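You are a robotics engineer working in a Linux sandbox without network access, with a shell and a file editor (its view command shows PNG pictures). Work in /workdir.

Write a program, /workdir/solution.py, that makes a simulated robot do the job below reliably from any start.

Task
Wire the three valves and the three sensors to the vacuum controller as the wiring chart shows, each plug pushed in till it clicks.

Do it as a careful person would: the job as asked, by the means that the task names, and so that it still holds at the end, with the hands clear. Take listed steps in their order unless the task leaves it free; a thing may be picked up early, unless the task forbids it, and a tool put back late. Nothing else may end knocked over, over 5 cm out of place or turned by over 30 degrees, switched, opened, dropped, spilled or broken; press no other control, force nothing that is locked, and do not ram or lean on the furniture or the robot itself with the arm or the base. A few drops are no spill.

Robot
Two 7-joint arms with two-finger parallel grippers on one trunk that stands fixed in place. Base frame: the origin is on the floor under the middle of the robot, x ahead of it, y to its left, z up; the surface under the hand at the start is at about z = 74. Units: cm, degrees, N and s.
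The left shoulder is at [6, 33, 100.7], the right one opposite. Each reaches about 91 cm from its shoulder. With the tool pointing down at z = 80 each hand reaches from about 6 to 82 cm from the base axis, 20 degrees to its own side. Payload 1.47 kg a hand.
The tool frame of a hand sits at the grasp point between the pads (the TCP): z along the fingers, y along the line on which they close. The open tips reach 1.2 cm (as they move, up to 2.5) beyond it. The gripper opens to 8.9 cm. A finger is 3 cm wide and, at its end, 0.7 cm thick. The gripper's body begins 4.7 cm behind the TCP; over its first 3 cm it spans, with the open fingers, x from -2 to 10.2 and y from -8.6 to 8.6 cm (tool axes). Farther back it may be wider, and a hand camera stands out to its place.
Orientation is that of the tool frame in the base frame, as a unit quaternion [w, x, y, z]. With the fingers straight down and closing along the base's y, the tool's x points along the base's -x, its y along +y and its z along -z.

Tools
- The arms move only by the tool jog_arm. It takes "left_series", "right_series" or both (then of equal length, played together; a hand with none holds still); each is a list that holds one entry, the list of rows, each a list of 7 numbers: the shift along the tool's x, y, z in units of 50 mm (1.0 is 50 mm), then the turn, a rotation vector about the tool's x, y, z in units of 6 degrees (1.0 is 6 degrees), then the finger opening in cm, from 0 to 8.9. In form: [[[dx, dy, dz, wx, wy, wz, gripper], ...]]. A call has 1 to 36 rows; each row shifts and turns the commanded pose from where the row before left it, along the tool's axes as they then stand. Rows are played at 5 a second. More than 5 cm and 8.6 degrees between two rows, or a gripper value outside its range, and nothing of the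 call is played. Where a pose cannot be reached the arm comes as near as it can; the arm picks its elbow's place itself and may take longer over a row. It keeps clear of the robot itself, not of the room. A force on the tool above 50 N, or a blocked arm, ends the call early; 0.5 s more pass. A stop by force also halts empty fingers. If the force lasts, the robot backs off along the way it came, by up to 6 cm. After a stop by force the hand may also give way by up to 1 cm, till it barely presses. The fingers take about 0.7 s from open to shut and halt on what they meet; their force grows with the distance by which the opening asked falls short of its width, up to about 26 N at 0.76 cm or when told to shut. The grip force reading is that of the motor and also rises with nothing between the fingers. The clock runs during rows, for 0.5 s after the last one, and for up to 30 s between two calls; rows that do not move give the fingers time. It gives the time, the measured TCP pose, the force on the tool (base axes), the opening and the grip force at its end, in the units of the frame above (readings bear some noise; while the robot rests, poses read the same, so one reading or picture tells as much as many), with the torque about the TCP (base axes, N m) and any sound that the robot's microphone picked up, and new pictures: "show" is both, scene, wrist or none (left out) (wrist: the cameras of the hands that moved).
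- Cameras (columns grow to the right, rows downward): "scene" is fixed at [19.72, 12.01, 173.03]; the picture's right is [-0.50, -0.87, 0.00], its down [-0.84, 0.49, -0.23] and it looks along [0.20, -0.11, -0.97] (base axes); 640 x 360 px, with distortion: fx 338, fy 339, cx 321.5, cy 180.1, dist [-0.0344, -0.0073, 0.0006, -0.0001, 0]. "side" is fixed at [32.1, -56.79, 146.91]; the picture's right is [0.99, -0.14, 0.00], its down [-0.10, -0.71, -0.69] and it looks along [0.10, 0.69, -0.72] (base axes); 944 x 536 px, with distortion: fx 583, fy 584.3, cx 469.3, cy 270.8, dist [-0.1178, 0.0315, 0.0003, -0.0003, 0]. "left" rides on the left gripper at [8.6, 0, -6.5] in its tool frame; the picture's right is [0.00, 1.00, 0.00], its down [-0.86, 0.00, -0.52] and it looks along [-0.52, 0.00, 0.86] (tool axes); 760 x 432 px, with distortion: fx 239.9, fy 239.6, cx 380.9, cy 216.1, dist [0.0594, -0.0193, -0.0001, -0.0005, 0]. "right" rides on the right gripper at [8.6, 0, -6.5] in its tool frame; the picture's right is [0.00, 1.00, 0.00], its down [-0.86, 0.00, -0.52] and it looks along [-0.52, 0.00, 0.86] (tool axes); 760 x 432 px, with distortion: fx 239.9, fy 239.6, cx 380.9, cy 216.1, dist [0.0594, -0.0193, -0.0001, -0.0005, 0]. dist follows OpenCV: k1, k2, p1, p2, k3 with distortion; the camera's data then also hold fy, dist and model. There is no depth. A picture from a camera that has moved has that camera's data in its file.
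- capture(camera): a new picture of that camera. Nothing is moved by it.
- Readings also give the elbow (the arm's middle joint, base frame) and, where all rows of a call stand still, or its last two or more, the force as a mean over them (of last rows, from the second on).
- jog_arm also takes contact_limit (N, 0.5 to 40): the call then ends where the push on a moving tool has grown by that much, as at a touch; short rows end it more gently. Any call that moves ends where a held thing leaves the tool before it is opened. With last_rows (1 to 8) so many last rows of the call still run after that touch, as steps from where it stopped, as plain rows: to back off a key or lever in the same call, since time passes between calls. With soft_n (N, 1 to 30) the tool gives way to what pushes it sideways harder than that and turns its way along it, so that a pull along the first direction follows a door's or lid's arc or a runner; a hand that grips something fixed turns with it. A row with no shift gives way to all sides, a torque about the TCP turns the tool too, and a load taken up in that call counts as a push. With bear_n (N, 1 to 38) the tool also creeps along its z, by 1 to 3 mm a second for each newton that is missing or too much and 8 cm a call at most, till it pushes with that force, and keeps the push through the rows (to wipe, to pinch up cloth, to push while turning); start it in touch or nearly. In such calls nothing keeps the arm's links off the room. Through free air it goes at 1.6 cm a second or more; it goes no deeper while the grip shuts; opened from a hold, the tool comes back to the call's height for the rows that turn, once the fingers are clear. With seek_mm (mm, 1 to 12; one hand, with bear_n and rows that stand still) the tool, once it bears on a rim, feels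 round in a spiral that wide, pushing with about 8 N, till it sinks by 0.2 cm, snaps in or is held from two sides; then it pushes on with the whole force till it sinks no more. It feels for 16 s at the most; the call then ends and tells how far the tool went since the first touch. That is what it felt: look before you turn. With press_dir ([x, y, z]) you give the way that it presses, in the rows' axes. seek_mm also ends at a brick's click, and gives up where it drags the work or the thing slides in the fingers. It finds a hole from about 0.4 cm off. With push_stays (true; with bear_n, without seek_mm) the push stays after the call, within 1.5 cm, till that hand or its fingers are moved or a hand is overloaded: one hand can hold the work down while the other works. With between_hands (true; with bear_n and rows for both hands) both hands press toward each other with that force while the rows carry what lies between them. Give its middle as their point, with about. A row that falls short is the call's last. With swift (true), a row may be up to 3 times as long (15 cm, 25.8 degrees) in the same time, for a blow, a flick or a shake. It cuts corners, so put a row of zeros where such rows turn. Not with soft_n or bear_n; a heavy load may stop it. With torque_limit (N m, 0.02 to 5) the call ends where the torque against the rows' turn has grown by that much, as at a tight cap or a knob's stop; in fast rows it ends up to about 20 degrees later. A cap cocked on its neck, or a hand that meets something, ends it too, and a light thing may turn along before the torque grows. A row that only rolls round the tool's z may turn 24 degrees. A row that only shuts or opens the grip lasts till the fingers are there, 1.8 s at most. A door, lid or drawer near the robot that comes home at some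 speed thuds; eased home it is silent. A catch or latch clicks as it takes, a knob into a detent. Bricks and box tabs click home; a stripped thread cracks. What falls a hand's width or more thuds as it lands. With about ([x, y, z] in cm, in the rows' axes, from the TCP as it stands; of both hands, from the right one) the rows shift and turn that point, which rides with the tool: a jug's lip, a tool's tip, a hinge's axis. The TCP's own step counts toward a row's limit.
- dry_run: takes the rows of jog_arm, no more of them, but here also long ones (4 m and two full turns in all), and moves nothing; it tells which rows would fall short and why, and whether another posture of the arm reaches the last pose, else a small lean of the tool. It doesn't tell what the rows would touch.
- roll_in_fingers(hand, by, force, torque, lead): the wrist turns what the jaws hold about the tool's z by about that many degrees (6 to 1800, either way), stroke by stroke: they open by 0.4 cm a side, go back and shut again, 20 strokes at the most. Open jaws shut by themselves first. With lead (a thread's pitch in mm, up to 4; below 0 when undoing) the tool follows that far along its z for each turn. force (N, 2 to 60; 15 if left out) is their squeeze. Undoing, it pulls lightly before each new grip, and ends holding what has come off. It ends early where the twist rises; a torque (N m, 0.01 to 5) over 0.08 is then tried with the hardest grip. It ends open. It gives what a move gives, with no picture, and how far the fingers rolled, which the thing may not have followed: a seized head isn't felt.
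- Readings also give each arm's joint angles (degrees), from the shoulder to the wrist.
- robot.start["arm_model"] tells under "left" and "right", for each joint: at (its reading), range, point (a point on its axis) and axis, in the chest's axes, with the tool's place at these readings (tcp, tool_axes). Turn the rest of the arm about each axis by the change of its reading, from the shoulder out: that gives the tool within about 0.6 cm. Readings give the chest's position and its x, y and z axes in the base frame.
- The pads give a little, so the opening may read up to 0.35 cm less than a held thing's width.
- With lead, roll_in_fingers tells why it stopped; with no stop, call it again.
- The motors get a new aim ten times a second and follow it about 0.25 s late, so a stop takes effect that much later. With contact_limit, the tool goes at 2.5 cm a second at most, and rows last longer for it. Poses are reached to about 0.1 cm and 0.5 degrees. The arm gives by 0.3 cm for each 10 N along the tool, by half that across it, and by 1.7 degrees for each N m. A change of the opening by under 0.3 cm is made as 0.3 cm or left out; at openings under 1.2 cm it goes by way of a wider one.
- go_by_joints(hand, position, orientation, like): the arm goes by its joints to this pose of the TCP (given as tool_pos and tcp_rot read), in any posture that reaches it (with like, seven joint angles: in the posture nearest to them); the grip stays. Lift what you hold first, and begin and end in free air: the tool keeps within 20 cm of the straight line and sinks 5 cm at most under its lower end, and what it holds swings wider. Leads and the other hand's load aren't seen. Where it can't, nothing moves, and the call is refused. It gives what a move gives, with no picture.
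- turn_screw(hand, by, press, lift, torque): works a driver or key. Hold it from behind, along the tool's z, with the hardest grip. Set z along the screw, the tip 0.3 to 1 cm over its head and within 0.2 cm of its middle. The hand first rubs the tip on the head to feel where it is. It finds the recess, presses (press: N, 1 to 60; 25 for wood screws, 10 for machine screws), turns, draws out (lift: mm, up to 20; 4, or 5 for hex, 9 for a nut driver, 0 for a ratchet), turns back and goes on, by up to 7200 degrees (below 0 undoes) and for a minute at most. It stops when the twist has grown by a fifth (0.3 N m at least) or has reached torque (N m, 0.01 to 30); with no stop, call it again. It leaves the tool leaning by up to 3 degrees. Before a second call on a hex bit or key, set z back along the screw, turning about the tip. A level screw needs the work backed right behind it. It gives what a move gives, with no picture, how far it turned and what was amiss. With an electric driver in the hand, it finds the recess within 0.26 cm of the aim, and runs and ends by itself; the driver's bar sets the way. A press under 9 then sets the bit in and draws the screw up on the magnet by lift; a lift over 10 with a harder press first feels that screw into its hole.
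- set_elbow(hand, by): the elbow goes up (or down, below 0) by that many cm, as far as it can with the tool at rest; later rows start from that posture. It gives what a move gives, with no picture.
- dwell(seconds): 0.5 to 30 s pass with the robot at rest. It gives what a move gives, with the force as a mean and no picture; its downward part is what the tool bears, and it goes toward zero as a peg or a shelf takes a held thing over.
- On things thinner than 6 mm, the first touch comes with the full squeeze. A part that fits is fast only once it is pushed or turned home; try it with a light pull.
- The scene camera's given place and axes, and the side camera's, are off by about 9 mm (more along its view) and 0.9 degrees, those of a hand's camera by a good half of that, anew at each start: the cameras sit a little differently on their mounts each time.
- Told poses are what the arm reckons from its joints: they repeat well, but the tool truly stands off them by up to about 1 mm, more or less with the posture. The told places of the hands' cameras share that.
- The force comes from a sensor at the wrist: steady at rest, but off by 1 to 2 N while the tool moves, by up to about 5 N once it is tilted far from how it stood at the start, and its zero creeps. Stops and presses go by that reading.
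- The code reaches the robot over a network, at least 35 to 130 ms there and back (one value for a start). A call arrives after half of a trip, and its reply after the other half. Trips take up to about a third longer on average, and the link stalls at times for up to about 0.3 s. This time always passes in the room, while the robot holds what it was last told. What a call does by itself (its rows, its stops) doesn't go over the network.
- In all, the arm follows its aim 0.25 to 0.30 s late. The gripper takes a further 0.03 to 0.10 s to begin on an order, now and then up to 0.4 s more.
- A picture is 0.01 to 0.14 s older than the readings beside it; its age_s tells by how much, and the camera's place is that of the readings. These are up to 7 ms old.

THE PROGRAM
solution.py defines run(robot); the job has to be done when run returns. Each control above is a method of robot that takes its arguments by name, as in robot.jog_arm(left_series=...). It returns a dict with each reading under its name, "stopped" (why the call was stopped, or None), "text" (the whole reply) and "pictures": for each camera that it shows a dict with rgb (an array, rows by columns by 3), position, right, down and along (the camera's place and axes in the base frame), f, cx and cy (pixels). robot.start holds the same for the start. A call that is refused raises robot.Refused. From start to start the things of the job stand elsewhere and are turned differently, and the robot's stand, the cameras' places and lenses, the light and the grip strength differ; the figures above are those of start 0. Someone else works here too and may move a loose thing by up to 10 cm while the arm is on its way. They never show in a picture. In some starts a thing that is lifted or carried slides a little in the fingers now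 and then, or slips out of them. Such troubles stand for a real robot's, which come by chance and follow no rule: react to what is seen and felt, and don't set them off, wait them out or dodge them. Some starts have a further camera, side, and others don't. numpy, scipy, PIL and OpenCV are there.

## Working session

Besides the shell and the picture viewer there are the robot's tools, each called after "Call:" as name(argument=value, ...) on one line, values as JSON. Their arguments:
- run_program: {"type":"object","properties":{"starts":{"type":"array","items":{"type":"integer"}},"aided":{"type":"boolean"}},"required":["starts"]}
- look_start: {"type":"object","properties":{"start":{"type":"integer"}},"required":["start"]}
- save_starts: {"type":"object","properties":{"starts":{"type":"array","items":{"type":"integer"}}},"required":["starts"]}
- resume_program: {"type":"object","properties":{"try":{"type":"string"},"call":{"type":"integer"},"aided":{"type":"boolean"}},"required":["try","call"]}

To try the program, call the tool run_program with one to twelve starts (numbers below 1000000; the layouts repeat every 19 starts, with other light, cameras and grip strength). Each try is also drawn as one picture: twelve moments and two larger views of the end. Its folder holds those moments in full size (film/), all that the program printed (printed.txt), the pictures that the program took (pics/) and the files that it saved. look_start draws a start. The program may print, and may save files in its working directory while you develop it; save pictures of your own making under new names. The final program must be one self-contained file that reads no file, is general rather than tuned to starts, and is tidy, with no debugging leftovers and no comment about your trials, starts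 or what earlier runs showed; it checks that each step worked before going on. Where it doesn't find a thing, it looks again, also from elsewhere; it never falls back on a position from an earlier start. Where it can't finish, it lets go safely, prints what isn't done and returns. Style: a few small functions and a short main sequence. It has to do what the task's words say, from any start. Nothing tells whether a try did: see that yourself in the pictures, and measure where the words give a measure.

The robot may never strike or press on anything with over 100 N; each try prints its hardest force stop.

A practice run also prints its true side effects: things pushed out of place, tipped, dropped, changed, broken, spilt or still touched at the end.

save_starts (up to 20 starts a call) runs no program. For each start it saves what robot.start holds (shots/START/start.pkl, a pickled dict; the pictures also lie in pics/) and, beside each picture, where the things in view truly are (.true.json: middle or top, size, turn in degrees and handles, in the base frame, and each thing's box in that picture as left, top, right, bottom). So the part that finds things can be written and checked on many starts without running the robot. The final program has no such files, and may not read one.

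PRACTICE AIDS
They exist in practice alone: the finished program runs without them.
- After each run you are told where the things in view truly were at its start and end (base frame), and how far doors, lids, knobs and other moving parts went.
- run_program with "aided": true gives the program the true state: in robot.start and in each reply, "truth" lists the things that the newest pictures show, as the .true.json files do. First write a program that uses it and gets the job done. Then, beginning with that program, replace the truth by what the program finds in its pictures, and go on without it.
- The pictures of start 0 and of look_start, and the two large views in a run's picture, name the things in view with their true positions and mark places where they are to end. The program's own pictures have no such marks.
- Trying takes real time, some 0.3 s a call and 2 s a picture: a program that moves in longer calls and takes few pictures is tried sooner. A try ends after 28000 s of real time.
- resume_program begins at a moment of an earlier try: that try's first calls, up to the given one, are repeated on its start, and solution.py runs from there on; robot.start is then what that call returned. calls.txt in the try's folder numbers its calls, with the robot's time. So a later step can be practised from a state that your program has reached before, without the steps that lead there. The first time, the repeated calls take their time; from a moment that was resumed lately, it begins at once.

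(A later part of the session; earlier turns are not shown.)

```bash
cd /workdir; cat dev/c_chart.py dev/d_leads.py
```

```text
# ---------------------------------------------------------------- the wiring chart

STROKES = {
    "A": [(0, 10), (5, 0), (8, 7), (2, 7), (8, 7), (10, 10)],
    "B": [(0, 5), (7, 5), (9, 2), (7, 0), (0, 0), (0, 10), (7, 10), (10, 7), (7, 5)],
    "C": [(10, 2), (7, 0), (3, 0), (0, 3), (0, 7), (3, 10), (7, 10), (10, 8)],
    "1": [(1, 2), (5, 0), (5, 10), (0, 10), (10, 10)],
    "2": [(0, 2), (3, 0), (7, 0), (10, 2), (9, 4), (0, 9), (0, 10), (10, 10)],
    "3": [(0, 2), (3, 0), (7, 0), (9, 2), (8, 4), (4, 5), (8, 5), (10, 7), (7, 10), (3, 10), (0, 8)],
}


def glyph(ink):
    """The largest blot of ink, scaled to a standard size and contrast."""
    labels, blots = ndi.label(ink)
    if not blots:
        return np.zeros(400)
    blot = (labels == np.bincount(labels[ink]).argmax()).astype(np.uint8)
    shape = cv2.resize(blot[ndi.find_objects(blot)[0]].astype(np.float32), (20, 20), interpolation=cv2.INTER_AREA)
    shape = cv2.GaussianBlur(shape, (0, 0), 1.2).ravel()
    return (shape - shape.mean()) / (20 * shape.std() + 1e-6)


def spell(inks, characters):
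    """Which of the characters each picture shows, each being used once; None if that is unclear."""
    types = [cv2.polylines(np.zeros((140, 140), np.uint8), [10 * np.int32(STROKES[c]) + 20], False, 1, 24) for c in characters]
    match = np.array([glyph(ink) for ink in inks]) @ np.array([glyph(ink > 0) for ink in types]).T
    best, second = sorted(permutations(range(3)), key=lambda order: -match[range(3), order].sum())[:2]
    log('  spell', characters, best, match[range(3), best], match[range(3), best].sum() - match[range(3), second].sum())
    return best if match[range(3), best].sum() > match[range(3), second].sum() + 0.25 else None


def chart_rows(grey, tint, level):
    """(letter, digit) as ink, for each coloured square with a line that leads to a numbered box."""
    labels, _ = ndi.label(tint > level)
    for k, (rows, columns) in enumerate(ndi.find_objects(labels), 1):
        shape = ndi.binary_fill_holes(labels[rows, columns] == k)
        thickness = shape.sum(0)
        size, length = thickness.max(), len(thickness)
        if size < 16 or not 2 < length / size < 4.5:
            continue
        square = ndi.binary_opening(shape, np.ones((size // 2, size // 2)))
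        if square.any() and thickness[:size].mean() > 0.7 * size and thickness[-length // 3:].max() < 0.4 * size:
            letter = ndi.binary_erosion(square, iterations=2) & (tint[rows, columns] < 0.5 * tint[rows, columns][square].max())
            middle = columns.stop + 0.5 * square.sum() / size, rows.start + np.nonzero(shape[:, -5:])[0].mean()
            box = cv2.getRectSubPix(grey, (int(0.75 * size), int(0.85 * size)), middle)
            yield letter, box < (box.min() + box.max()) / 2


def read_chart(view, sign, points):
    """The pairs of sockets that the chart joins with leads of one colour; None if it cannot be read."""
    grey, tint = view.sample(view.grey(), points), sign * view.sample(view.tint(), points)
    for level in (0.15, 0.11, 0.08, 0.2):
        rows = list(chart_rows(grey, tint, level))
        log('  chart rows', level, len(rows))
        if len(rows) == 3:
            letters, digits = (spell(inks, characters) for inks, characters in zip(zip(*rows), ("ABC", "123")))
            if letters and digits:
                return [(a, 3 + k) if sign > 0 else (6 + k, 9 + a) for a, k in zip(letters, digits)]


# ---------------------------------------------------------------- plugs and cords

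BODY = patch(-1.15, 1.15, -0.5, 0.5)
RIM = np.vstack([patch(-1.2, 1.2, 0.85, 1.1), patch(-1.2, 1.2, -1.1, -0.85), patch(1.7, 2.0, -0.6, 0.6)])
SLEEVE = patch(-2.25, -1.8, -0.12, 0.12)
STUB = patch(-1.5, -1.4, -0.6, 0.6)
AROUND = patch(-1.9, 1.9, -1.1, 1.1)
PIN = np.vstack([patch(1.7, 3.2, 0.45, 0.8), patch(1.7, 3.2, -0.8, -0.45)])
FINGERS = patch(-1.6, 1.6, -1.7, 1.7)
BESIDE = np.vstack([patch(-2.5, 0.7, 0.95, 1.95), patch(-2.5, 0.7, -1.95, -0.95)])
STEP, NEAR = 0.4, 32


def find_plugs(view, sign, places):
    """The plugs of one colour that lie at some of the places, the clearest first."""
    colour, black = view.colour(sign), view.black()
    crossed = ndi.maximum_filter(view.colour(-sign), 5) > 0.2
    colour = np.where(crossed, ndi.grey_closing(colour, 11), colour)
    places = places[view.sample(ndi.uniform_filter(colour, 3), places) > 0.9]
    if not len(places):
        return []
    poses = [Pose(places, yaw) for yaw in np.arange(-180.0, 180, 10)]
    scores = np.array([2 * view.mean(colour, p, BODY) - view.mean(colour, p, RIM) + view.mean(black, p, SLEEVE) / 2 for p in poses])
    best, plugs = scores.max(0), []
    while best.max() > 1.7:
        plug = Pose(places[best.argmax()], poses[scores[:, best.argmax()].argmax()].yaw)
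        log('   plug score', best.max(), plug, level=2)
        plugs.append(refined(view, colour, plug))
        u, v, _ = ((places - plug.place) @ turned(plug.yaw)).T
        best[(np.hypot(u, v) < 1.1) | (abs(u + 1.2) < 3.3) & (abs(v) < 0.9)] = 0
    return plugs


def refined(view, colour, plug):
    """The plug's pose fitted to its outline."""
    edge = np.minimum(PLUG_HALF + 0.05 - abs(AROUND[:, 0]), PLUG_R - abs(AROUND[:, 1]))
    weight = np.tanh(edge / 0.1) * np.exp(-(edge / 0.35) ** 2)

    def moved(q):
        return Pose(plug.place + [q[0], q[1], 0], plug.yaw + 20 * q[2])

    def misfit(q):
        return -view.sample(colour, moved(q).place + AROUND @ turned(moved(q).yaw).T) @ weight

    options = dict(initial_simplex=np.vstack([np.zeros(3), 0.2 * np.eye(3)]), xatol=0.005, fatol=np.inf)
    return moved(minimize(misfit, np.zeros(3), method="Nelder-Mead", options=options).x)


def cord_paths(view, gaps, tail):
    """Step by step, the smooth paths from a plug's tail that cross the fewest gaps, with their last yaws and costs."""
    paths, yaws, costs, bends = tail.place[None, None], np.array([tail.yaw + 180.0]), np.zeros(1), np.arange(-25.0, 26, 5)
    while True:
        yaws = (yaws[:, None] + bends).ravel()
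        ends = np.repeat(paths[:, -1], len(bends), 0) + STEP * heading(yaws)
        costs = (costs[:, None] + (bends / 25) ** 2).ravel() + view.sample(gaps, ends, 0.3)
        order = costs.argsort()
        cells = np.round(np.c_[ends[:, :2] / 0.15, yaws / 5]).astype(int) @ [10 ** 6, 10 ** 3, 1]
        keep = order[np.sort(np.unique(cells[order], return_index=True)[1])[:1200]]
        paths, yaws, costs = np.hstack([paths[keep // len(bends)], ends[keep, None]]), yaws[keep], costs[keep]
        yield paths, yaws, costs


def trace_cords(view, sign, plugs, z):
    """For each plug i and j: how badly a cord of the right length fits the picture between them, and its points at height z.

    With None for j, it is the likeliest cord from plug i to anywhere.
    """
    yaws = np.array([plug.yaw for plug in plugs])
    sights = np.array([slid(plug, -TAIL).place for plug in plugs]) - view.place
    stretch = (z - view.place[2]) / sights[:, 2]
    tails, extra = view.place + sights * stretch[:, None], np.linalg.norm(sights[:, :2], axis=1) * (stretch - 1) / 2
    tint = cv2.GaussianBlur(sign * view.tint(), (0, 0), 0.8)
    typical = np.median([view.sample(tint, tail + STUB @ turned(yaw).T).max() for tail, yaw in zip(tails, yaws)])
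    gaps = (1 - np.clip(tint / max(typical, 0.1), 0, 1)) ** 2
    misfits, cords = np.full((len(plugs),) * 2, np.inf), {}
    for i, tail in enumerate(map(Pose, tails, yaws)):
        for length, (paths, last, costs) in zip(np.arange(STEP, CORD + 6, STEP), cord_paths(view, gaps, tail)):
            if length < CORD:
                cords[i, None] = paths[0]
            if length < CORD - 5:
                continue
            total = costs[:, None] + ((paths[:, -1:] - tails) ** 2).sum(-1) / 0.35 ** 2 + (wrapped(last[:, None] - yaws) / 20) ** 2
            total += ((length - CORD - extra[i] - extra) / (1 + extra[i] + extra)) ** 2
            for j in np.nonzero(total.min(0) < misfits[i])[0]:
                misfits[i, j] = misfits[j, i] = total[:, j].min()
                cords[i, j] = paths[total[:, j].argmin()]
                cords[j, i] = cords[i, j][::-1]
    return np.minimum(misfits, 25), cords


def lead_of(plug, cord, partner=None):
    """A lead's two plugs; a partner that was not seen is taken to lie at the cord's far end."""
    way = cord[-1] - cord[-3]
    partner = partner or slid(Pose(cord[-1] + 0.35 * Z, yaw_of(way)), TAIL)
    return Plug(*plug, cord), Plug(*partner, cord[::-1])


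def pairings(items):
    if not items:
        yield []
    for other in items[1:]:
        for rest in pairings([item for item in items[1:] if item != other]):
            yield [(items[0], other)] + rest


def abreast(a, b):
    along, across, _ = abs((b.place - a.place) @ turned(a.yaw))
    return abs(wrapped(a.yaw - b.yaw)) < 12 and along < 1.6 and across < 5.6


def alike(a, b):
    return np.linalg.norm(a.place - b.place) < 0.3 and abs(wrapped(a.yaw - b.yaw)) < 6


def curl(plug):
    """+1 if the lead's other leg runs on this plug's left, -1 if on its right."""
    ways = np.diff(plug.cord, axis=0)
    return -1 if np.cross(ways[:-1], ways[1:])[:, 2].sum() > 0 else 1


def nearness(points, others):
    """1 where some of the points and the others meet, seen from above, and 0 where they are well apart."""
    return np.exp(-((np.reshape(points, (-1, 1, 3)) - others)[..., :2] ** 2).sum(-1).min() / 2.8 ** 2)


def other_leads(view, plug):
    """A picture of all plugs and cords but this plug and the near stretch of its cord."""
    others = view.coloured()
    body = plug.place + np.array([[-1.65, -0.8, 0], [1.6, -0.8, 0], [1.6, 0.8, 0], [-1.65, 0.8, 0]]) @ turned(plug.yaw).T
    stub = [slid(plug, -TAIL + by).place for by in (0.2, -0.4)]
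    width = round(0.8 * view.picture["f"] / np.linalg.norm(view.place - plug.place))
    cv2.fillConvexPoly(others, np.int32(16 * view.project(body)), 0, shift=4)
    return cv2.polylines(others, [np.int32(16 * view.project(line)) for line in (stub, plug.cord[:NEAR])], False, 0, width, shift=4)


def grips_along(view, plug):
    """Poses at which the fingers could pinch a plug, or its cord where this view shows it."""
    cord = plug.cord[:NEAR]
    ways, shown = cord[:-4] - cord[4:], view.sample(abs(view.tint()), cord) > 0.15
    on_cord = [Pose(cord[k + 2], yaw_of(way)) for k, way in enumerate(ways[:-2]) if shown[k:k + 5].all()]
    return [slid(plug, by) for by in np.arange(1.2, -3.0, -STEP)] + on_cord


def hanging_cord(a, b, ahead):
    """Points of the curve that a cord will make between two plugged sockets."""
    t = np.linspace(0, 1, 30)[:, None]
    depth = 0.5 * np.sqrt(CORD ** 2 - 1.3 * np.sum((a - b) ** 2))
    return a + (b - a) * t * t * (3 - 2 * t) - (PLUG_HALF + TAIL + 3.7 * depth * t * (1 - t)) * ahead
```

```bash
cd /workdir; cat dev/e_station.py
```

```text
# ---------------------------------------------------------------- one hand's work

ELBOW_OUT = [-118, 80, 139, 140, -44, 110, -145]
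SEARCH_POSES = (33, 10, 100), (27, 4, 104), (40, 0, 104), (33, 18, 106)
SOCKET_POSES = (-9, 5, 12.5, -25), (-9, 17, 12.5, 0), (-4.2, 20.6, 6.5, 0), (-4.2, 13, 6.5, 0), (-4.2, 5.7, 6.5, 0)
CHART_POSES = (-2, 5, 17), (1, 0, 19), (1, 10, 17), (-4, -4, 19), (3, 5, 15)
SURVEY_POSES = (-13, 13, 27), (-12, 5, 25), (-12, 21, 25), (-10, 13, 22), (-15, 17, 30), (-15, 8, 30)


class Station:
    """One hand, the colour of its leads (sign: +1 orange, -1 blue) and the sockets as that hand measures them."""

    def __init__(self, robot, side, sign):
        self.arm, self.sign, self.name = Arm(robot, side), sign, "valve" if sign > 0 else "sensor"
        self.pin = 1.0 if sign > 0 else 1.4
        self.bench, self.links, self.clicked, self.filled = BENCH_Z, None, [], []
        self.tried, self.must_shift, self.chance = [], False, np.random.default_rng(0)

    def at(self, ahead, left, up):
        """A point given from the middle of the socket row, and its height over the bench."""
        return self.row.place + turned(self.row.yaw) @ [ahead, left, up - SOCKET_Z]

    def over(self, point, height):
        return np.array([point[0], point[1], self.bench + height])

    def level(self, turn=0.0, pitch=0.0):
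        return down(self.row.yaw + turn, pitch)

    def rise(self):
        """Let go and lift the hand clear, giving way to any cord that catches on a finger."""
        arm = self.arm
        arm.set_grip(max(arm.grip, AJAR))
        zero, rot, floor = arm.force, arm.rot, arm.pos[2]
        for _ in range(8):
            if arm.pos[2] > self.bench + CLEAR_Z - 1 or arm.move(self.over(arm.pos, CLEAR_Z), rot, step=0.6, contact_limit=5):
                return
            log('  RISE SNAG', arm.pos[2] - self.bench, arm.force - zero)
            way = arm.force - zero + self.chance.normal(size=3)
            eased = arm.pos + 2 * way / np.linalg.norm(way)
            arm.move([*eased[:2], max(eased[2], floor + 2)], rot, 2 * AJAR + 1 - arm.grip, step=0.5, contact_limit=4)
        raise Stuck("a cord has caught on the hand")

    def park(self):
        """Take the hand aside, with the elbow out so that the wrist has room to turn inward."""
        self.rise()
        self.arm.move([30, 42 * self.sign, 102], down(), OPEN)
        self.arm.take_posture(ELBOW_OUT)

    def find_sockets(self):
        """Find the socket row, and with it how the hand's camera sits on its mount."""
        arm = self.arm
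        for attempt, (x, y, z) in enumerate(SEARCH_POSES):
            arm.move([x, y * self.sign, z], down(0, -25), OPEN)
            self.row, pictures = spot_row(arm.look()), []
            if not self.row:
                continue
            for ahead, left, up, pitch in SOCKET_POSES:
                arm.move(self.at(ahead - 0.5 * attempt, left * self.sign, up + 0.5 * attempt), self.level(0, pitch))
                pictures.append(arm.look().picture)
            fit = calibrate(pictures, [arm.pos + arm.rot @ (FINGERTIP * [1, side, 1]) for side in (-1, 1)], self.row)
            arm.move(self.over(arm.pos, CLEAR_Z), self.level())
            if fit:
                arm.mount, self.row, self.sockets = fit
                self.bench, self.ahead = self.row.place[2] - SOCKET_Z, heading(self.row.yaw)
                return
        raise Stuck("the sockets were not found")

    def find_links(self):
        """Read the chart that leans behind the controller."""
        points = sheet(self.at(20, 0, 13.5), -turned(self.row.yaw) @ Y, -0.3 * self.ahead - 0.954 * Z, 84, 40, 10)
        for ahead, left, up in CHART_POSES:
            self.arm.move(self.at(ahead, left * self.sign, up + SOCKET_Z), self.level(0, -50), OPEN)
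            self.links = read_chart(self.arm.look(), self.sign, points)
            log('chart', self.links, pic='chart')
            if self.links:
                return
        raise Stuck("the chart could not be read")

    def seated(self, index):
        """The pose of a plug that is home in this socket."""
        return Pose(self.sockets[index] - PLUG_HALF * self.ahead, self.row.yaw)

    def loose_plugs(self, view, middle, width, depth, scale):
        places = sheet(self.over(middle, PLUG_R), -Y, -X, width, depth, scale)
        return find_plugs(view, self.sign, places[(places - self.row.place) @ self.ahead < -1.8])

    def survey(self, attempt):
        """Look over the bench and check that the plugs that have clicked are still in."""
        ahead, left, up = SURVEY_POSES[attempt % len(SURVEY_POSES)]
        self.arm.move(self.at(ahead, left * self.sign, up), self.level(), AJAR)
        view = self.arm.look()
        self.filled = [i for i in self.clicked if view.mean(view.colour(self.sign), self.seated(i), BODY) > 0.6]
        log('survey', attempt, self.filled, np.array([view.mean(view.colour(self.sign), self.seated(i), BODY) for i in self.clicked]), 'WARN' * (self.filled != self.clicked), pic='survey')
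        return view

    def leads(self, view, anchors, before):
        """The two ends of each unfinished lead in view, a plugged end first; before are the plugs of an earlier look.

        If it is unclear which plug belongs to that end, the next one is only shifted, to part the cords.
        """
        loose = 6 - len(self.filled)
        plugs = self.loose_plugs(view, self.at(-16, 15 * self.sign, 0), 68, 32, 4)[:loose]
        ends = [self.seated(i) for i in anchors] + plugs
        log('  plugs', len(plugs), loose, [(p.place[:2] - self.row.place[:2], int(p.yaw)) for p in plugs], 'WARN' * (len(plugs) < loose))
        if not ends:
            return []
        misfits, cords = trace_cords(view, self.sign, ends, self.bench + 0.3)
        misfits -= 3 * np.array([[abreast(a, b) for b in ends] for a in ends])
        misfits[:len(anchors)] += [4 * any(alike(end, plug) for plug in before) for end in ends]
        misfits = np.pad(misfits, (0, loose - len(plugs)), constant_values=12)
        ranked = sorted((sum(misfits[pair] for pair in pairs), pairs) for pairs in pairings(list(range(len(misfits)))))
        least, pairs = ranked[0]
        unclear = any(total < least + 3 and other[0] != pairs[0] for total, other in ranked)
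        self.must_shift |= bool(anchors) and unclear and len(self.tried) < 8
        log('  pairs', pairs, np.array([misfits[p] for p in pairs]), 'margin', min([t for t, q in ranked if q[0] != pairs[0]] + [99]) - least)
        return [lead_of(ends[a], cords[a, b], ends[b]) if b < len(ends) else lead_of(ends[a], cords[a, None]) for a, b in pairs if a < len(ends)]

    def first_step(self, lead, link, k):
        """What comes of beginning a lead with its plug k. Its partner stays behind, 8 to 16 cm to the side."""
        plug, side = lead[k], curl(lead[k])
        socket = link[int(side > 0)]
        apart = (lead[1 - k].place - self.sockets[socket])[1] * side
        swing = 0 if apart > 11 else (70 if side == self.sign else 30) * side
        cost = (max(apart - 8, 3 * (4 - apart), 0) / 14) ** 2 + (side != self.sign) * (2.0 if swing else 0.3)
        landing = self.sockets[socket] - 9 * self.ahead + side * np.clip(apart, 8.5, 16) * Y
        taken = [slid(end, -by).place for end in lead for by in (0, 2)]
        return Step(plug, lead[1 - k], socket, swing, cost, taken, landing, hanging_cord(*self.sockets[list(link)], self.ahead))

    def choose(self, view, leads):
        """The step to go on with, so that few plugs come to lie under or against cords."""
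        links = [link for link in self.links if link[0] not in self.filled]
        wired = [hanging_cord(*self.sockets[list(link)], self.ahead) for link in self.links if link not in links]
        steps = {(a, b, k): self.first_step(lead, link, k) for a, lead in enumerate(leads) for b, link in enumerate(links) for k in (0, 1)}
        coloured = view.coloured()
        crowding = {key: 20 * view.mean(coloured, step.plug, BESIDE) for key, step in steps.items()}

        def cost(keys):
            plan = [steps[key] for key in keys]
            total = crowding[keys[0]] + sum(step.cost + sum(4 * nearness(step.landing, cord) for cord in wired) for step in plan)
            for step, later in combinations(plan, 2):
                total += 4 * nearness(later.landing, step.cord) + 3 * nearness(later.taken, step.cord) + 2 * nearness(step.landing, later.taken)
            return total

        orders = product(permutations(range(len(leads))), permutations(range(len(links))), product((0, 1), repeat=len(leads)))
        best = min((list(zip(*order)) for order in orders), key=cost)
        log('PLAN', [(steps[k].socket, int(steps[k].swing), (steps[k].plug.place - self.row.place)[:2].round(), round((steps[k].landing - self.row.place)[1])) for k in best], cost(best))
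        return steps[best[0]]

    def intrusion(self, grip):
        """How deep the fingers would run into the plugs that stand out of the rig, or their linkage into the rig."""
        def depth(points, length, width):
            along, across, _ = abs((np.array(points) - grip.place) @ turned(grip.yaw)).T
            return np.minimum(length - along, width - across).max()

        plugs = [self.sockets[i] - d * self.ahead for i in self.filled + [5] * (self.sign < 0) for d in (1.5, 2.5, 3.5)]
        face = [self.at(0, left, 0) for left in range(-28, 29)]
        return max(0, depth(face, 2.2, 7.0), depth(plugs + face, 2.4, 3.35))

    def pinch(self, grip, rot, height):
        """Come down with shut fingers, spread them close over the plug or cord, and close them on it."""
        arm = self.arm
        arm.move(self.over(grip.place, 16), rot, SHUT)
        if arm.move(self.over(grip.place, height + 1.7), rot, step=0.5, contact_limit=4):
            arm.set_grip(AJAR)
            arm.move(self.over(grip.place, height), rot, step=0.2, contact_limit=4)
        log('  pinch', arm.pos - self.over(grip.place, height), 'TOUCH' * bool(arm.pos[2] > self.bench + height + 0.15))
        if arm.pos[2] > self.bench + height + 0.5:
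            return False
        arm.set_grip(SHUT)
        log('  width', arm.width, arm.force)
        return arm.width > 0.15

    def turn_to(self, place, turn):
        """Turn the hand over a place, counted toward the hand's own side; the turn reached, or None if it falls far short."""
        for _ in range(2 if -80 < turn < 176 else 0):
            self.arm.move(self.over(place, CLEAR_Z), self.level(turn * self.sign))
            short = self.arm.tilt_from(self.level(turn * self.sign))
            log('  turn', turn, short, self.arm.elbow, level=1 if abs(short[2]) > 2 else 2)
            if np.linalg.norm(short) < 9:
                return turn + 1.5 * short[2] * self.sign
            self.park()

    def turn_of(self, pose):
        return wrapped(pose.yaw - self.row.yaw) * self.sign

    def pick(self, plug, partner=None):
        """Lift a plug by its body if it lies clear; if not, shift it to a clear place. True if it is in the hand.

        partner is the lead's other plug, if that is loose too.
        """
        self.arm.move(self.over(plug.place + 7 * self.ahead, CLEAR_Z), self.level(0, 12), AJAR)
        view = self.arm.look()
        near = self.loose_plugs(view, plug.place, 4, 4, 6)
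        if near:
            plug = Plug(*min(near, key=lambda other: np.linalg.norm(other.place - plug.place)), plug.cord)
        elif np.mean(self.sign * view.sample(view.tint(), plug.cord[:NEAR]) > 0.15) > 0.6:
            log('hover HIDDEN')
            self.must_shift = True
        else:
            log('hover NOTHING', pic='hover')
            return False
        others = other_leads(view, plug)
        holds = [slid(plug, -back) for back in (0.9, 0.5, 1.3)]
        crowding = [view.mean(others, hold, FINGERS) + self.intrusion(hold) + 0.003 * (k > 0) for k, hold in enumerate(holds)]
        hold, clear = holds[np.argmin(crowding)], min(crowding) < 0.015 + 0.003 * len(self.tried) and not self.must_shift
        log('hover', plug.place[:2] - self.row.place[:2], round(plug.yaw), 'crowding', 100 * np.array(crowding), 'pin', 100 * view.mean(others, plug, PIN), pic='hover', plug=plug)
        turn = self.turn_to(hold.place, self.turn_of(plug)) if clear else None
        if turn is not None:
            return self.lift(hold, self.level(turn * self.sign), view.mean(others, plug, PIN) > 0.04)
        if not partner:
            shifts = self.shifts(view, plug, self.bends(plug, *range(-45, -14, 5), *range(15, 101, 5)) + self.pulls(plug))
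        else:
            shifts = [shift for end in (plug, partner) for shift in self.shifts(view, end, self.slides(end))]
            if view.mean(others * other_leads(view, partner), hold, FINGERS) + self.intrusion(hold) < 0.01 < min(crowding):
                hops = [shift for end in (plug, partner) for shift in self.shifts(view, end, self.bends(end, *range(35, 61, 5)), 5)]
                shifts += [hop._replace(cost=hop.cost - 1) for hop in hops]
        p = min(shifts, key=lambda shift: shift.cost)  #DBG
        log('  SHIFT', 'grip', (p.grip.place - plug.place) @ turned(plug.yaw), 'move', p.move[:2], 'spin', int(p.spin), 'lift', p.lift, 'cost', p.cost)
        self.slide(min(shifts, key=lambda shift: shift.cost))
        return False

    def lift(self, hold, rot, covered):
        """Grasp a plug and raise it; one whose pin is covered by a cord is drawn back first."""
        arm = self.arm
        if not (self.pinch(hold, rot, GRASP_Z) and 1.1 < arm.width < 1.45):
            log('  BADGRASP')
            self.must_shift = True
            self.rise()
            return False
        self.drop, self.source = arm.pos[2] - self.bench - PLUG_R, (arm.pos, rot)
        drawn = not covered or self.carry(arm.pos + 0.3 * Z - 2.5 * heading(hold.yaw), rot)
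        if drawn and self.carry(self.over(arm.pos, CARRY_Z), rot):
            return True
        log('  LIFT STOPPED', arm.pos[2] - self.bench, arm.force, arm.width)
        self.put_back()
        return False

    def slides(self, plug):
        """The ways to move a plug straight over the bench; one that points far off is turned too."""
        spin = 0 if -35 < self.turn_of(plug) < 110 else -self.sign * np.clip(self.turn_of(plug), -80, 80)
        offsets = [offset for offset in sheet(np.zeros(3), X, Y, 24, 24, 0.7).reshape(-1, 3) if np.linalg.norm(offset) > 3]
        return [Way(0.02 * np.linalg.norm(offset), Pose(plug.place + offset, plug.yaw + spin), plug.place, spin, offset) for offset in offsets]

    def pulls(self, plug):
        """The slides that neither tighten a cord's bend nor draw it taut, its other end being plugged in."""
        span = plug.cord[0] - plug.cord[-1]
        ways = [way for way in self.slides(plug) if way.offset @ span > -np.linalg.norm(span)]
        return [way._replace(cost=way.cost + 0.3) for way in ways if np.linalg.norm(span + way.offset) < CORD - 5]

    def bends(self, plug, *angles):
        """The ways to turn a plug's leg about the cord's bend, which opens by one of the angles.

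        The cord springs back, most of all when its bend is tightened, so the hand turns it further.
        """
        pivot, opening, ways = plug.cord[30], -curl(plug), []
        for angle in angles:
            goal = Pose(pivot + turned(angle * opening) @ (plug.place - pivot), plug.yaw + angle * opening)
            spin = (angle + (5 if angle > 0 else -25) + 3 * np.sign(angle) * min(len(self.tried), 4)) * opening
            ways.append(Way(0.004 * abs(spin) + 0.5 * (angle < 0), goal, pivot, spin, np.zeros(3)))
        return ways

    def shifts(self, view, plug, ways, lift=0.6):
        """The grips and moves that take a plug to a clear place by one of the ways."""
        others = other_leads(view, plug)
        places = sheet(plug.place, Y, X, 56, 56, 4)
        room = ndi.distance_transform_edt(view.sample(ndi.maximum_filter(others, 2), places) < 0.5) / 4

        def lack(points, needed):
            found = ndi.map_coordinates(room, 4 * (np.reshape(points, (-1, 3)) - places[0, 0])[:, :2].T, order=1)
            return max(needed - found.min(), 0)

        def goal_cost(goal):
            ahead, left, _ = (goal.place - self.row.place) @ turned(self.row.yaw)
            turn = self.turn_of(goal)
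            excess = ahead + 8, -21 - ahead, abs(left) - 30, -left * self.sign, (-55 - turn) / 20, (turn - 130) / 20
            repeats = sum(nearness(goal.place, old.goal.place) for old in self.tried)
            return 0.5 * lack(slid(goal, -0.3).place, 4) + np.maximum(excess, 0).sum() + 0.5 * repeats

        ways = sorted((way._replace(cost=way.cost + goal_cost(way.goal)) for way in ways), key=lambda way: way.cost)[:60]
        shifts = []
        for grip in grips_along(view, plug):
            clutter, off = view.mean(others, grip, FINGERS), np.linalg.norm(grip.place - slid(plug, -0.5).place)
            repeats = sum(nearness(grip.place, old.grip.place) for old in self.tried)
            grip_cost = 15 * clutter + 3 * self.intrusion(grip) + 0.04 * off + 0.5 * repeats
            height = GRASP_Z + 0.3 * (off < 1.8 and clutter > 0.01)
            for way in ways:
                move = way.pivot + turned(way.spin) @ (grip.place - way.pivot) + way.offset - grip.place
                path_cost = 0.3 * lack(grip.place + np.outer(np.linspace(0.2, 1, 12), move), 2.2)
                shifts.append(Shift(way.cost + grip_cost + path_cost, way.goal, grip, height, lift, move, way.spin))
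        return shifts

    def slide(self, shift):
        """Pinch a plug or its cord, with the hand whichever way round leaves the wrist room, and move it over the bench."""
        arm, grip, spin = self.arm, shift.grip, shift.spin * self.sign
        turns = self.turn_of(grip), wrapped(self.turn_of(grip) + 180)
        for turn in sorted(turns, key=lambda turn: not -65 < turn + spin < 175):
            end = min(turn + spin, 175)
            if -80 < turn and end < -20:
                end = self.turn_to(grip.place + shift.move, max(end, -79))
            turn = None if end is None else self.turn_to(grip.place, turn)
            if turn is not None:
                break
        if turn is not None and self.pinch(grip, self.level(turn * self.sign), shift.height):
            start = self.over(arm.pos, GRASP_Z + shift.lift)
            arm.move(start, arm.rot, step=0.3, contact_limit=4)
            arm.move(start + shift.move, self.level(end * self.sign), step=0.35, contact_limit=3.5)
            log('  shifted', arm.pos - start, turn, spin, arm.tilt_from(self.level(turn * self.sign))[2] * self.sign, arm.width, arm.force)
            arm.move(self.over(arm.pos, GRASP_Z + 0.6), arm.rot, step=0.3, contact_limit=4)
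            self.must_shift = False
        self.tried.append(shift)
        self.rise()

    def carry(self, pos, rot):
        """Take the held plug along gently; False if it snags or is lost."""
        return self.arm.move(pos, rot, step=0.6, contact_limit=5) and self.arm.width > 1.0

    def put_back(self):
        arm, (pos, rot) = self.arm, self.source
        log('  PUTBACK', arm.width)
        if arm.width > 1.0:
            if np.linalg.norm((arm.pos - pos)[:2]) > 1:
                self.carry(self.over(arm.pos, CARRY_Z), arm.rot)
                self.carry(self.over(pos, CARRY_Z), rot)
            self.carry(self.over(arm.pos, GRASP_Z + 0.3), arm.rot)
        self.must_shift = True
        self.rise()

    def held_ahead(self):
        """How far the held plug's middle is ahead of the TCP; None if the plug is missing or hangs askew."""
        arm = self.arm
        view = arm.look()
        points = sheet(arm.pos + arm.rot @ [-1, 0, self.drop - 0.6], -arm.rot @ X, arm.rot @ Y, 8, 0.3, 50)
        line = view.sample(view.colour(self.sign), points).mean(0) > 0.5
        labels, runs = ndi.label(line)
        run = np.nonzero(labels == np.bincount(labels[line]).argmax())[0] / 50 - 3 if runs else [0]
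        log('inhand', run[0], run[-1], run[-1] - run[0], arm.width, pic='hand', drop=self.drop, arm=arm)
        return (run[0] + run[-1]) / 2 + 0.25 if 2.4 < run[-1] - run[0] < 3.8 else None

    def press(self, home, zero, shallow):
        """Push toward home in short steps that give way to side forces and tilt; True at the click.

        The full force is used only within shallow of home, where the pin has to be in its hole.
        """
        arm = self.arm
        for _ in range(30):
            force = arm.force - zero
            push, gap = -force @ self.ahead, (home - arm.pos) @ self.ahead
            if push > (18 if gap > shallow else 38) or gap < -0.5:
                break
            advance = 0.25 + max(0, gap - self.pin - 0.15) * (push < 1.5)
            shift = advance * self.ahead + 0.035 * (force + push * self.ahead) + 0.04 * (push > 1.5) * Z
            righted = Rotation.from_rotvec(-0.7 * arm.tilt_from(self.level()), degrees=True).as_matrix() @ arm.aim_rot
            moved = arm.move(arm.aim + shift, righted, loaded=True)
            log('     p', arm.pos - home, arm.force - zero, arm.tilt_from(self.level()), arm.width, arm.clicked, level=2)
            if arm.clicked or not moved:
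                break
        clicked = arm.clicked
        log('  press', clicked, arm.pos - home, arm.force - zero, 'peak', push)
        arm.move(arm.pos, self.level())
        return clicked or arm.clicked

    def feel_in(self, home, zero):
        """Feel for the hole round the place where the pin has met the rim, then press."""
        arm = self.arm
        arm.move(home - (self.pin + 0.4) * self.ahead, self.level())
        arm.move(arm.aim, arm.aim_rot, rest=8, bear_n=9, press_dir=[-1, 0, 0], seek_mm=5)
        log('  SEEK', arm.pos - home, arm.force, arm.tilt_from(self.level()), arm.clicked)
        return arm.clicked or self.press(home, zero, self.pin - 0.3)

    def shove(self, index, zero):
        """Push a plug that sits in its socket's mouth home from behind, with the fingers shut round its sleeve."""
        arm = self.arm
        home = self.sockets[index] + (self.drop - 0.3) * Z - (2 * PLUG_HALF + 1.5) * self.ahead
        arm.set_grip(AJAR)
        arm.move(home - (self.pin + 0.2) * self.ahead, self.level(), step=0.5, contact_limit=5)
        arm.set_grip(SHUT)
        log('  SHOVE', arm.width, arm.force)
        return self.press(home, zero, self.pin + 1)

    def mate(self, index):
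        """Line the held plug up with the socket before it and push it in; True at the click."""
        arm, reach = self.arm, self.held_ahead()
        if reach is None or not 0.3 < reach < 1.9:
            log('  BADHOLD')
            return False
        home = self.sockets[index] + self.drop * Z - (reach + PLUG_HALF) * self.ahead
        start = home - (self.pin + 0.4) * self.ahead
        for _ in range(3):
            arm.move(start, self.level())
            if np.linalg.norm((start - arm.pos)[1:]) < 0.06:
                break
        zero = arm.force
        if self.press(home, zero, self.pin - 0.3):
            return True
        if (home - arm.pos) @ self.ahead > self.pin - 0.3 and self.feel_in(home, zero):
            return True
        reach = self.held_ahead()
        entered = reach is not None and (self.sockets[index] - arm.pos) @ self.ahead - reach - PLUG_HALF < self.pin - 0.3
        return entered and self.shove(index, zero)

    def insert(self, index, swing):
        """Carry the held plug to a socket and plug it in; if that fails, put it back."""
        before = self.sockets[index] + self.drop * Z - (2 * PLUG_HALF + self.pin + 0.8) * self.ahead
        above = self.over(before, CARRY_Z)
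        if swing:
            self.carry(above, self.level(swing))
        arrived = self.carry(above, self.level()) and self.carry(before, self.level())
        log('  carried', self.arm.pos - before, self.arm.force, self.arm.width, 'CARRY STOPPED' * (not arrived))
        if arrived and self.mate(index):
            self.clicked = sorted({*self.clicked, index})
            self.rise()
            log('INSERT', index, True, 'time', DBG['t'])
            return True
        if arrived:
            self.carry(before, self.level())
        self.put_back()
        return False

    def wire(self):
        """Plug in end after end, looking anew each time, until all six sockets are filled."""
        failures, before = 0, []
        for _ in range(70):
            view = self.survey(failures)
            if len(self.filled) == 6:
                return
            if failures > 19:
                break
            begun = [(a, b) for link in self.links for a, b in permutations(link) if a in self.filled and b not in self.filled]
            leads, done = self.leads(view, [a for a, _ in begun], before), False
            if begun:
                log('SECOND', begun[0][0], (leads[0][1].place - self.row.place)[:2].round(), int(leads[0][1].yaw))
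                done = self.pick(leads[0][1]) and self.insert(begun[0][1], 0)
            elif leads:
                before, step = [plug for lead in leads for plug in lead], self.choose(view, leads)
                done = self.pick(step.plug, step.partner) and self.insert(step.socket, step.swing)
            failures, self.tried = (0, []) if done else (failures + 1, self.tried)
        raise Stuck(f"{6 - len(self.filled)} of their 6 plugs are not in")

    def work(self):
        """Do what is left of this hand's part; False, with the reason printed, if it cannot be finished."""
        try:
            try:
                if not self.links:
                    self.find_sockets()
                    self.find_links()
                self.wire()
            finally:
                self.park()
        except (Stuck, self.arm.robot.Refused) as trouble:
            log('FAIL', trouble)
            print(f"The {self.name}s are not wired: {trouble}")
            return False
        return True


def run(robot):
    log_start(robot)
    valves, sensors = Station(robot, "left", 1), Station(robot, "right", -1)
    valves.park()
    sensors.park()
    valves_wired = valves.work()
    sensors.work()
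    if valves_wired:
        valves.work()
```

```bash
cd /workdir; cat t_cal6.py; echo ------; cat t_cal5.py; echo -----; cat dev/dbg.py; ls; ls tries | tail -30
```

```text
exec(open('t_cal3.py').read().split("if __name__")[0])
for name,P,tips,row in cals():
    fingers=np.max([View(p,np.zeros(6)).grey() for p in P],0); t=fingertips(fingers)
    mount,r,S=calibrate(P,tips,row)
    c=np.array([round((r.place[0]-48.2)/5)*5+48.2,round((r.place[1]-1)/5)*5+1,77.55]); T=c+np.outer(SOCKET_Y,Y)
    seen=[socket_pixels(View(p,mount),S,r.yaw,fingers,0.3) for p in P]
    err=lambda q:np.concatenate([View(p,q).project(T[i])-px for p,f in zip(P,seen) for i,px in f])
    q=least_squares(err,mount,loss='soft_l1').x
    print(name,'mount',mount,'true',q,'rms %.2f'%err(q).std(),'tips off',(t-View(P[-1],q).project(tips)).ravel())
------
exec(open('t_cal3.py').read().split("if __name__")[0])
SOCKET_Y = np.array([25.2, 20.5, 15.8, 9.5, 5.7, 1.9, -1.9, -5.7, -9.5, -15.8, -20.5, -25.2])
def fingertips(fingers):
    tips = []
    for left in (215, 440):
        part = cv2.resize(fingers[230:320, left:left + 110], None, fx=4, fy=4, interpolation=cv2.INTER_CUBIC)
        dark = part < 0.7*np.percentile(part, 5) + 0.3*np.percentile(part, 70)
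        labels, _ = ndi.label(dark)
        rows, columns = np.nonzero(labels == np.bincount(labels[dark]).argmax())
        top = np.sort(rows)[100] - 3
        tips.append([left + (columns[rows < top + 28].mean() - 1.5) / 4, 230 + (top - 2) / 4])
    return np.array(tips)
def cal2(pictures, tip_places, row, sf=1e-4, sp=1e-4, sdy=0.3, wt=3, sm=5, sc=1e-4):
    fingers = np.max([View(picture, np.zeros(6)).grey() for picture in pictures], 0)
    tips = fingertips(fingers)
    def sockets(q): return q[6:9] + np.outer(SOCKET_Y + q[10:22], turned(q[9]) @ Y)
    def views(q):
        out=[]
        for k,p in enumerate(pictures):
            v=View(dict(p,f=p['f']*(1+q[22]*sf),fy=p['fy']*(1+q[22]*sf),cx=p['cx']+q[23]*sc,cy=p['cy']+q[24]*sc),q[:6]); out.append(v)
        return out
    def errors(q, seen):
        V=views(q)
        pixels = [view.project(sockets(q)[index]+sp*q[25+3*k:28+3*k]) - pixel for k,(view, found) in enumerate(zip(V, seen)) for index, pixel in found]
        return np.concatenate([q[:3] / sm, q[3:6], q[10:22] / sdy, q[22:], *wt * (V[-1].project(tip_places) - tips), *pixels])
    q = np.r_[np.zeros(6), row.place, row.yaw, np.zeros(12+3+15)]
    for reach in (0.9, 0.5, 0.3):
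        seen = [socket_pixels(v, sockets(q), q[9], fingers, reach) for v in views(q)]
        q = least_squares(errors, q, args=(seen,), loss="soft_l1").x
    return q,errors(q,seen)[40:].std()
D=list(cals())
print([ (n,[round(p.get('age_s',0),2) for p in P]) for n,P,t,r in D])
for kw in [{},dict(sf=0.02),dict(sp=0.1),dict(sdy=0.05),dict(sp=0.1,sdy=0.1),dict(sp=0.1,sf=0.02,sc=5)]:
    E=[]
    for name,P,tips,row in D:
        q,s=cal2(P,tips,row,**kw)
        E.append([(q[6]-48.2+2.5)%5-2.5,(q[7]-1+2.5)%5-2.5,q[8]-77.55,q[9],s,q[22]*kw.get('sf',0)*100])
    E=np.array(E); print(kw,'mean',E.mean(0),'std',E.std(0),'max',abs(E).max(0)); print('   z',E[:,2]); print('   y',E[:,1])
-----


# ---- development logging ----
import pickle
np.set_printoptions(precision=2, suppress=True, linewidth=250)
DBG = dict(n=0, last=None, recs=[], t=0)
def _fmt(a):
    if isinstance(a, (float, np.floating)): return '%.2f' % a
    if isinstance(a, (list, tuple)): return '(' + ' '.join(_fmt(x) for x in a) + ')'
    return str(a)
def log(*a, level=1, pic=None, **kw):
    line = ' '.join(_fmt(x) for x in a)
    if pic:
        DBG['n'] += 1
        name = '%03d_%s' % (DBG['n'], pic)
        line = '[%s] ' % name + line
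        r = DBG['last']
        arm = kw.pop('arm', None)
        p = list(r['pictures'].values())[0]
        rec = dict(name=name, pic={k: v for k, v in p.items() if k != 'rgb'}, jpg=cv2.imencode('.png', p['rgb'][:, :, ::-1])[1], truth=r.get('truth'),
                   mount=DBG.get('mount'), pos=DBG['pose'][0], rot=DBG['pose'][1], call=DBG['calls'], kw={k: (tuple(v) if isinstance(v, tuple) else v) for k, v in kw.items()})
        with open('recs.pkl', 'ab') as f: pickle.dump(rec, f)
        if r.get('truth'):
            P = [t for t in r['truth'] if 'plug' in t['name']]
            at = kw['plug'].place if kw.get('plug') else arm.pos + arm.rot @ [-1, 0, 2] if arm else None
            if at is not None and P:
                t = min(P, key=lambda t: np.linalg.norm(t['centre'] - at))
                if np.linalg.norm(t['centre'] - at) < 2:
                    if arm: line += ' TRUE %s yaw %s tilt %s' % ((t['centre'] - arm.pos) @ arm.rot, t['yaw'], t['tilt'])
                    else: line += ' TRUE %s dyaw %.0f tilt %s' % ((t['centre'] - at) @ turned(kw['plug'].yaw), wrapped(2 * (t['yaw'] - 90 - kw['plug'].yaw)) / 2, t['tilt'])
    with open('log.txt', 'a') as f: f.write('%s%4d %s\n' % ('#' if level > 1 else ' ', DBG.get('calls', 0), line))
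def log_start(robot):
    DBG['calls'] = 0
    def wrap(name):
        fn = getattr(robot, name)
        def call(*a, **k):
            r = fn(*a, **k); DBG['calls'] += 1
            if name == 'capture': DBG['last'] = r
            elif name != 'dry_run':
                DBG['t'] = r.get('time')
                if r['stopped']: log('      stop:', str(r['stopped'])[:120], level=2)
                extra = [l for l in r['text'].split('\n') if not l.startswith(('time', 'left', 'right', 'chest'))]
                if extra: log('      >', ' | '.join(extra)[:260], level=2)
            return r
        setattr(robot, name, call)
    for n in ('jog_arm', 'capture', 'dwell', 'go_by_joints', 'dry_run', 'set_elbow'): wrap(n)
    look = Arm.look
    def look2(self):
        DBG['mount'] = self.mount; DBG['pose'] = self.pos, self.rot
        return look(self)
    Arm.look = look2
build.sh
cal.pkl
det.pkl
dev
dev_014
ed.py
ev.sh
geo.py
lay.py
mont.py
montage.py
pics
recs.py
runs
shifts.py
shots
solution.py
start0
summ.py
t_c2.py
t_cal.py
t_cal2.py
t_cal3.py
t_cal4.py
t_cal5.py
t_cal6.py
t_chart.py
t_chart0.py
t_det.py
t_det2.py
t_find.py
t_new.py
t_pl.py
t_plan.py
t_shift.py
tb.sh
vls: cannot access 'tries': No such file or directory
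```

```bash
cd /workdir; tail -60 solution.py; cat dev/inject.py; cat t_find.py; cat recs.py; cat summ.py
```

```text
        DBG['n'] += 1
        name = '%03d_%s' % (DBG['n'], pic)
        line = '[%s] ' % name + line
        r = DBG['last']
        arm = kw.pop('arm', None)
        p = list(r['pictures'].values())[0]
        rec = dict(name=name, pic={k: v for k, v in p.items() if k != 'rgb'}, jpg=cv2.imencode('.png', p['rgb'][:, :, ::-1])[1], truth=r.get('truth'),
                   mount=DBG.get('mount'), pos=DBG['pose'][0], rot=DBG['pose'][1], call=DBG['calls'], kw={k: (tuple(v) if isinstance(v, tuple) else v) for k, v in kw.items()})
        with open('recs.pkl', 'ab') as f: pickle.dump(rec, f)
        if r.get('truth'):
            P = [t for t in r['truth'] if 'plug' in t['name']]
            at = kw['plug'].place if kw.get('plug') else arm.pos + arm.rot @ [-1, 0, 2] if arm else None
            if at is not None and P:
                t = min(P, key=lambda t: np.linalg.norm(t['centre'] - at))
                if np.linalg.norm(t['centre'] - at) < 2:
                    if arm: line += ' TRUE %s yaw %s tilt %s' % ((t['centre'] - arm.pos) @ arm.rot, t['yaw'], t['tilt'])
                    else: line += ' TRUE %s dyaw %.0f tilt %s' % ((t['centre'] - at) @ turned(kw['plug'].yaw), wrapped(2 * (t['yaw'] - 90 - kw['plug'].yaw)) / 2, t['tilt'])
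    with open('log.txt', 'a') as f: f.write('%s%4d %s\n' % ('#' if level > 1 else ' ', DBG.get('calls', 0), line))
def log_start(robot):
    DBG['calls'] = 0
    def wrap(name):
        fn = getattr(robot, name)
        def call(*a, **k):
            r = fn(*a, **k); DBG['calls'] += 1
            if name == 'capture': DBG['last'] = r
            elif name != 'dry_run':
                DBG['t'] = r.get('time')
                if r['stopped']: log('      stop:', str(r['stopped'])[:120], level=2)
                extra = [l for l in r['text'].split('\n') if not l.startswith(('time', 'left', 'right', 'chest'))]
                if extra: log('      >', ' | '.join(extra)[:260], level=2)
            return r
        setattr(robot, name, call)
    for n in ('jog_arm', 'capture', 'dwell', 'go_by_joints', 'dry_run', 'set_elbow'): wrap(n)
    look = Arm.look
    def look2(self):
        DBG['mount'] = self.mount; DBG['pose'] = self.pos, self.rot
        return look(self)
    Arm.look = look2

_calibrate = calibrate
def calibrate(pictures, tips, row):
    with open('cal.pkl', 'ab') as f:
        pickle.dump(([dict(p, rgb=cv2.imencode('.png', p['rgb'])[1]) for p in pictures], tips, tuple(row)), f)
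    return _calibrate(pictures, tips, row)

def run(robot):
    log_start(robot)
    S = Station(robot, "left", 1), Station(robot, "right", -1)
    for s in S: s.park()
    for s in S:
        s.find_sockets(); a = s.arm; log('width', a.width)
        for ahead, left in ((-5, 31), (-23, 36)):
            a.move(s.at(ahead, left * s.sign, 16), s.level(), SHUT)
            a.move(s.at(ahead, left * s.sign, 3.6), s.level(), step=0.5, contact_limit=4)
            z = a.force
            a.move(s.at(ahead, left * s.sign, 1.5), s.level(), step=0.1, contact_limit=3)
            log('touch', a.pos, a.force - z, a.tilt_from(s.level()))
            a.look(); log('shut', pic='shut')
            s.rise()
        s.park()

RNG = np.random.default_rng(int(time.time() * 1000) % 100000)
_carry, _mate, _press = Station.carry, Station.mate, Station.press
def carry(self, pos, rot):
    a = self.arm
    if RNG.random() < P_DROP and a.width > 1.0:
        a.move(a.pos + (pos - a.pos) * RNG.random(), a.rot, step=0.6, contact_limit=5)
        a.set_grip(2.5); a.set_grip(SHUT)
        log('INJECT DROP', (a.pos - self.row.place), a.width)
        return False
    return _carry(self, pos, rot)
def mate(self, index):
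    r = RNG.random()
    self.short = r < P_SHORT
    if r > 1 - P_OFF:
        d = RNG.choice([-0.45, -0.3, 0.3, 0.45]); self.drop += d; log('INJECT OFF', d)
    return _mate(self, index)
def press(self, home, zero, shallow):
    if getattr(self, 'short', False):
        self.short = False; log('INJECT SHORT')
        a = self.arm
        a.move(home - 0.6 * self.ahead, self.level(), step=0.2, contact_limit=4)
        return a.clicked
    return _press(self, home, zero, shallow)
Station.carry, Station.mate, Station.press = carry, mate, press
# plug detection on all logged survey pictures, against the truth
import sys, glob, numpy as np
sys.path.insert(0,'/workdir')
from recs import load
import solution as S
S.log=lambda *a,**k: None
from multiprocessing import Pool
def one(run):
    out=[]; n=0
    for r in load(run):
        if 'survey' not in r['name'] or not r['truth']: continue
        sign=1 if r['name'] and r['pos'][1]-FACE[run][1]>0 else -1
        v=S.View(r['pic'],r['mount']); fx,fy=FACE[run]
        P=S.sheet(np.array([fx-16,fy+15*sign,74.65]),-S.Y,-S.X,68,32,4); P=P[P[...,0]<fx-1.8]
        got=S.find_plugs(v,sign,P)
        T=[t for t in r['truth'] if t['name']==('orange' if sign>0 else 'blue')+' plug' and t['centre'][2]<76.5]
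        miss=[t['centre'] for t in T if not any(np.linalg.norm(g.place-t['centre'])<0.6 for g in got)]
        false=[g.place.round(1) for g in got if not any(np.linalg.norm(g.place-t['centre'])<0.6 for t in T)] if sign>0 else []
        n+=len(T)
        if miss or false: out.append((run,r['name'],'miss',miss,'false',false))
    return n,out
runs=[d.split('/')[-1] for p in sys.argv[1:] for d in glob.glob('/workdir/runs/%s_start*'%p)]
FACE={}
for run in runs:
    l=[l for l in open('/workdir/runs/%s/log.txt'%run) if ' cal ' in l][0].split('[')[1].split(']')[0].split(); FACE[run]=float(l[6]),float(l[7])
with Pool(4) as p:
    R=p.map(one,runs)
print('plugs',sum(n for n,_ in R))
for _,o in R:
    for x in o: print(*x)
import sys, pickle, cv2, numpy as np
def load(run):
    out=[]
    with open('/workdir/runs/%s/recs.pkl'%run,'rb') as f:
        while True:
            try: r=pickle.load(f)
            except EOFError: break
            r['pic']['rgb']=cv2.imdecode(r['jpg'],1)[:,:,::-1]
            out.append(r)
    return out
if __name__=='__main__':
    # recs.py run cols scale [crop] names...
    run,cols,sc=sys.argv[1],int(sys.argv[2]),float(sys.argv[3])
    R=load(run); keys=sys.argv[4:]
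    crop=None
    if keys and keys[0].startswith('crop'):
        crop=[int(x) for x in keys[0][5:].split(',')]; keys=keys[1:]
    ims=[]
    for r in R:
        if any((k.isdigit() and int(r['name'][:3])==int(k)) or (not k.isdigit() and k in r['name']) for k in keys):
            im=r['pic']['rgb'][:,:,::-1]
            if crop: im=im[crop[1]:crop[3],crop[0]:crop[2]]
            im=cv2.resize(np.ascontiguousarray(im),None,fx=sc,fy=sc,interpolation=cv2.INTER_AREA if sc<1 else cv2.INTER_CUBIC)
            cv2.putText(im,r['name'],(5,15),0,.5,(0,255,255),1); ims.append(im)
    while len(ims)%cols: ims.append(np.zeros_like(ims[0]))
    cv2.imwrite('/workdir/v/z.png',np.vstack([np.hstack(ims[i:i+cols]) for i in range(0,len(ims),cols)]))
import sys,glob,re
run=sys.argv[1]; only=[a for a in sys.argv[2:] if a.isdigit()]
for d in sorted(glob.glob('/workdir/runs/%s_start*'%run),key=lambda d:int(d.split('start')[-1])):
    if only and d.split('start')[-1] not in only: continue
    try: L=[l for l in open(d+'/log.txt') if not l.startswith('#')]
    except FileNotFoundError: continue
    ok=sum('INSERT' in l and 'True' in l for l in L)
    peaks=[float(l.split('peak')[1]) for l in L if 'peak' in l]
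    sec=[re.sub(r'\s+',' ',l.split('SECOND')[1].strip()) for l in L if 'SECOND' in l]
    print('==',d.split('/')[-1],'ok',ok,'calls',L[-1].split()[0],'peak',max(peaks or [0]),'shifts',sum('SHIFT' in l for l in L), '| '+' | '.join(re.sub(r'(\d\.\d)\d',r'\1',x) for x in sec) if '-s' in sys.argv else '')
    for l in L:
        if re.search(r'FAIL|INJECT|STOPPED|SNAG|LOST|TOUCH|BAD|PUTBACK|SEEK|SHOVE|press False|NOTHING|WARN|chart None'+('|SHIFT|shifted' if '-v' in sys.argv else ''),l): print('  ',re.sub(r'\s+',' ',l.strip())[:110])
        m=re.search(r'margin (-?[\d.]+)',l)
        if m and float(m.group(1))<3: print('  ',l.strip()[:100])
```

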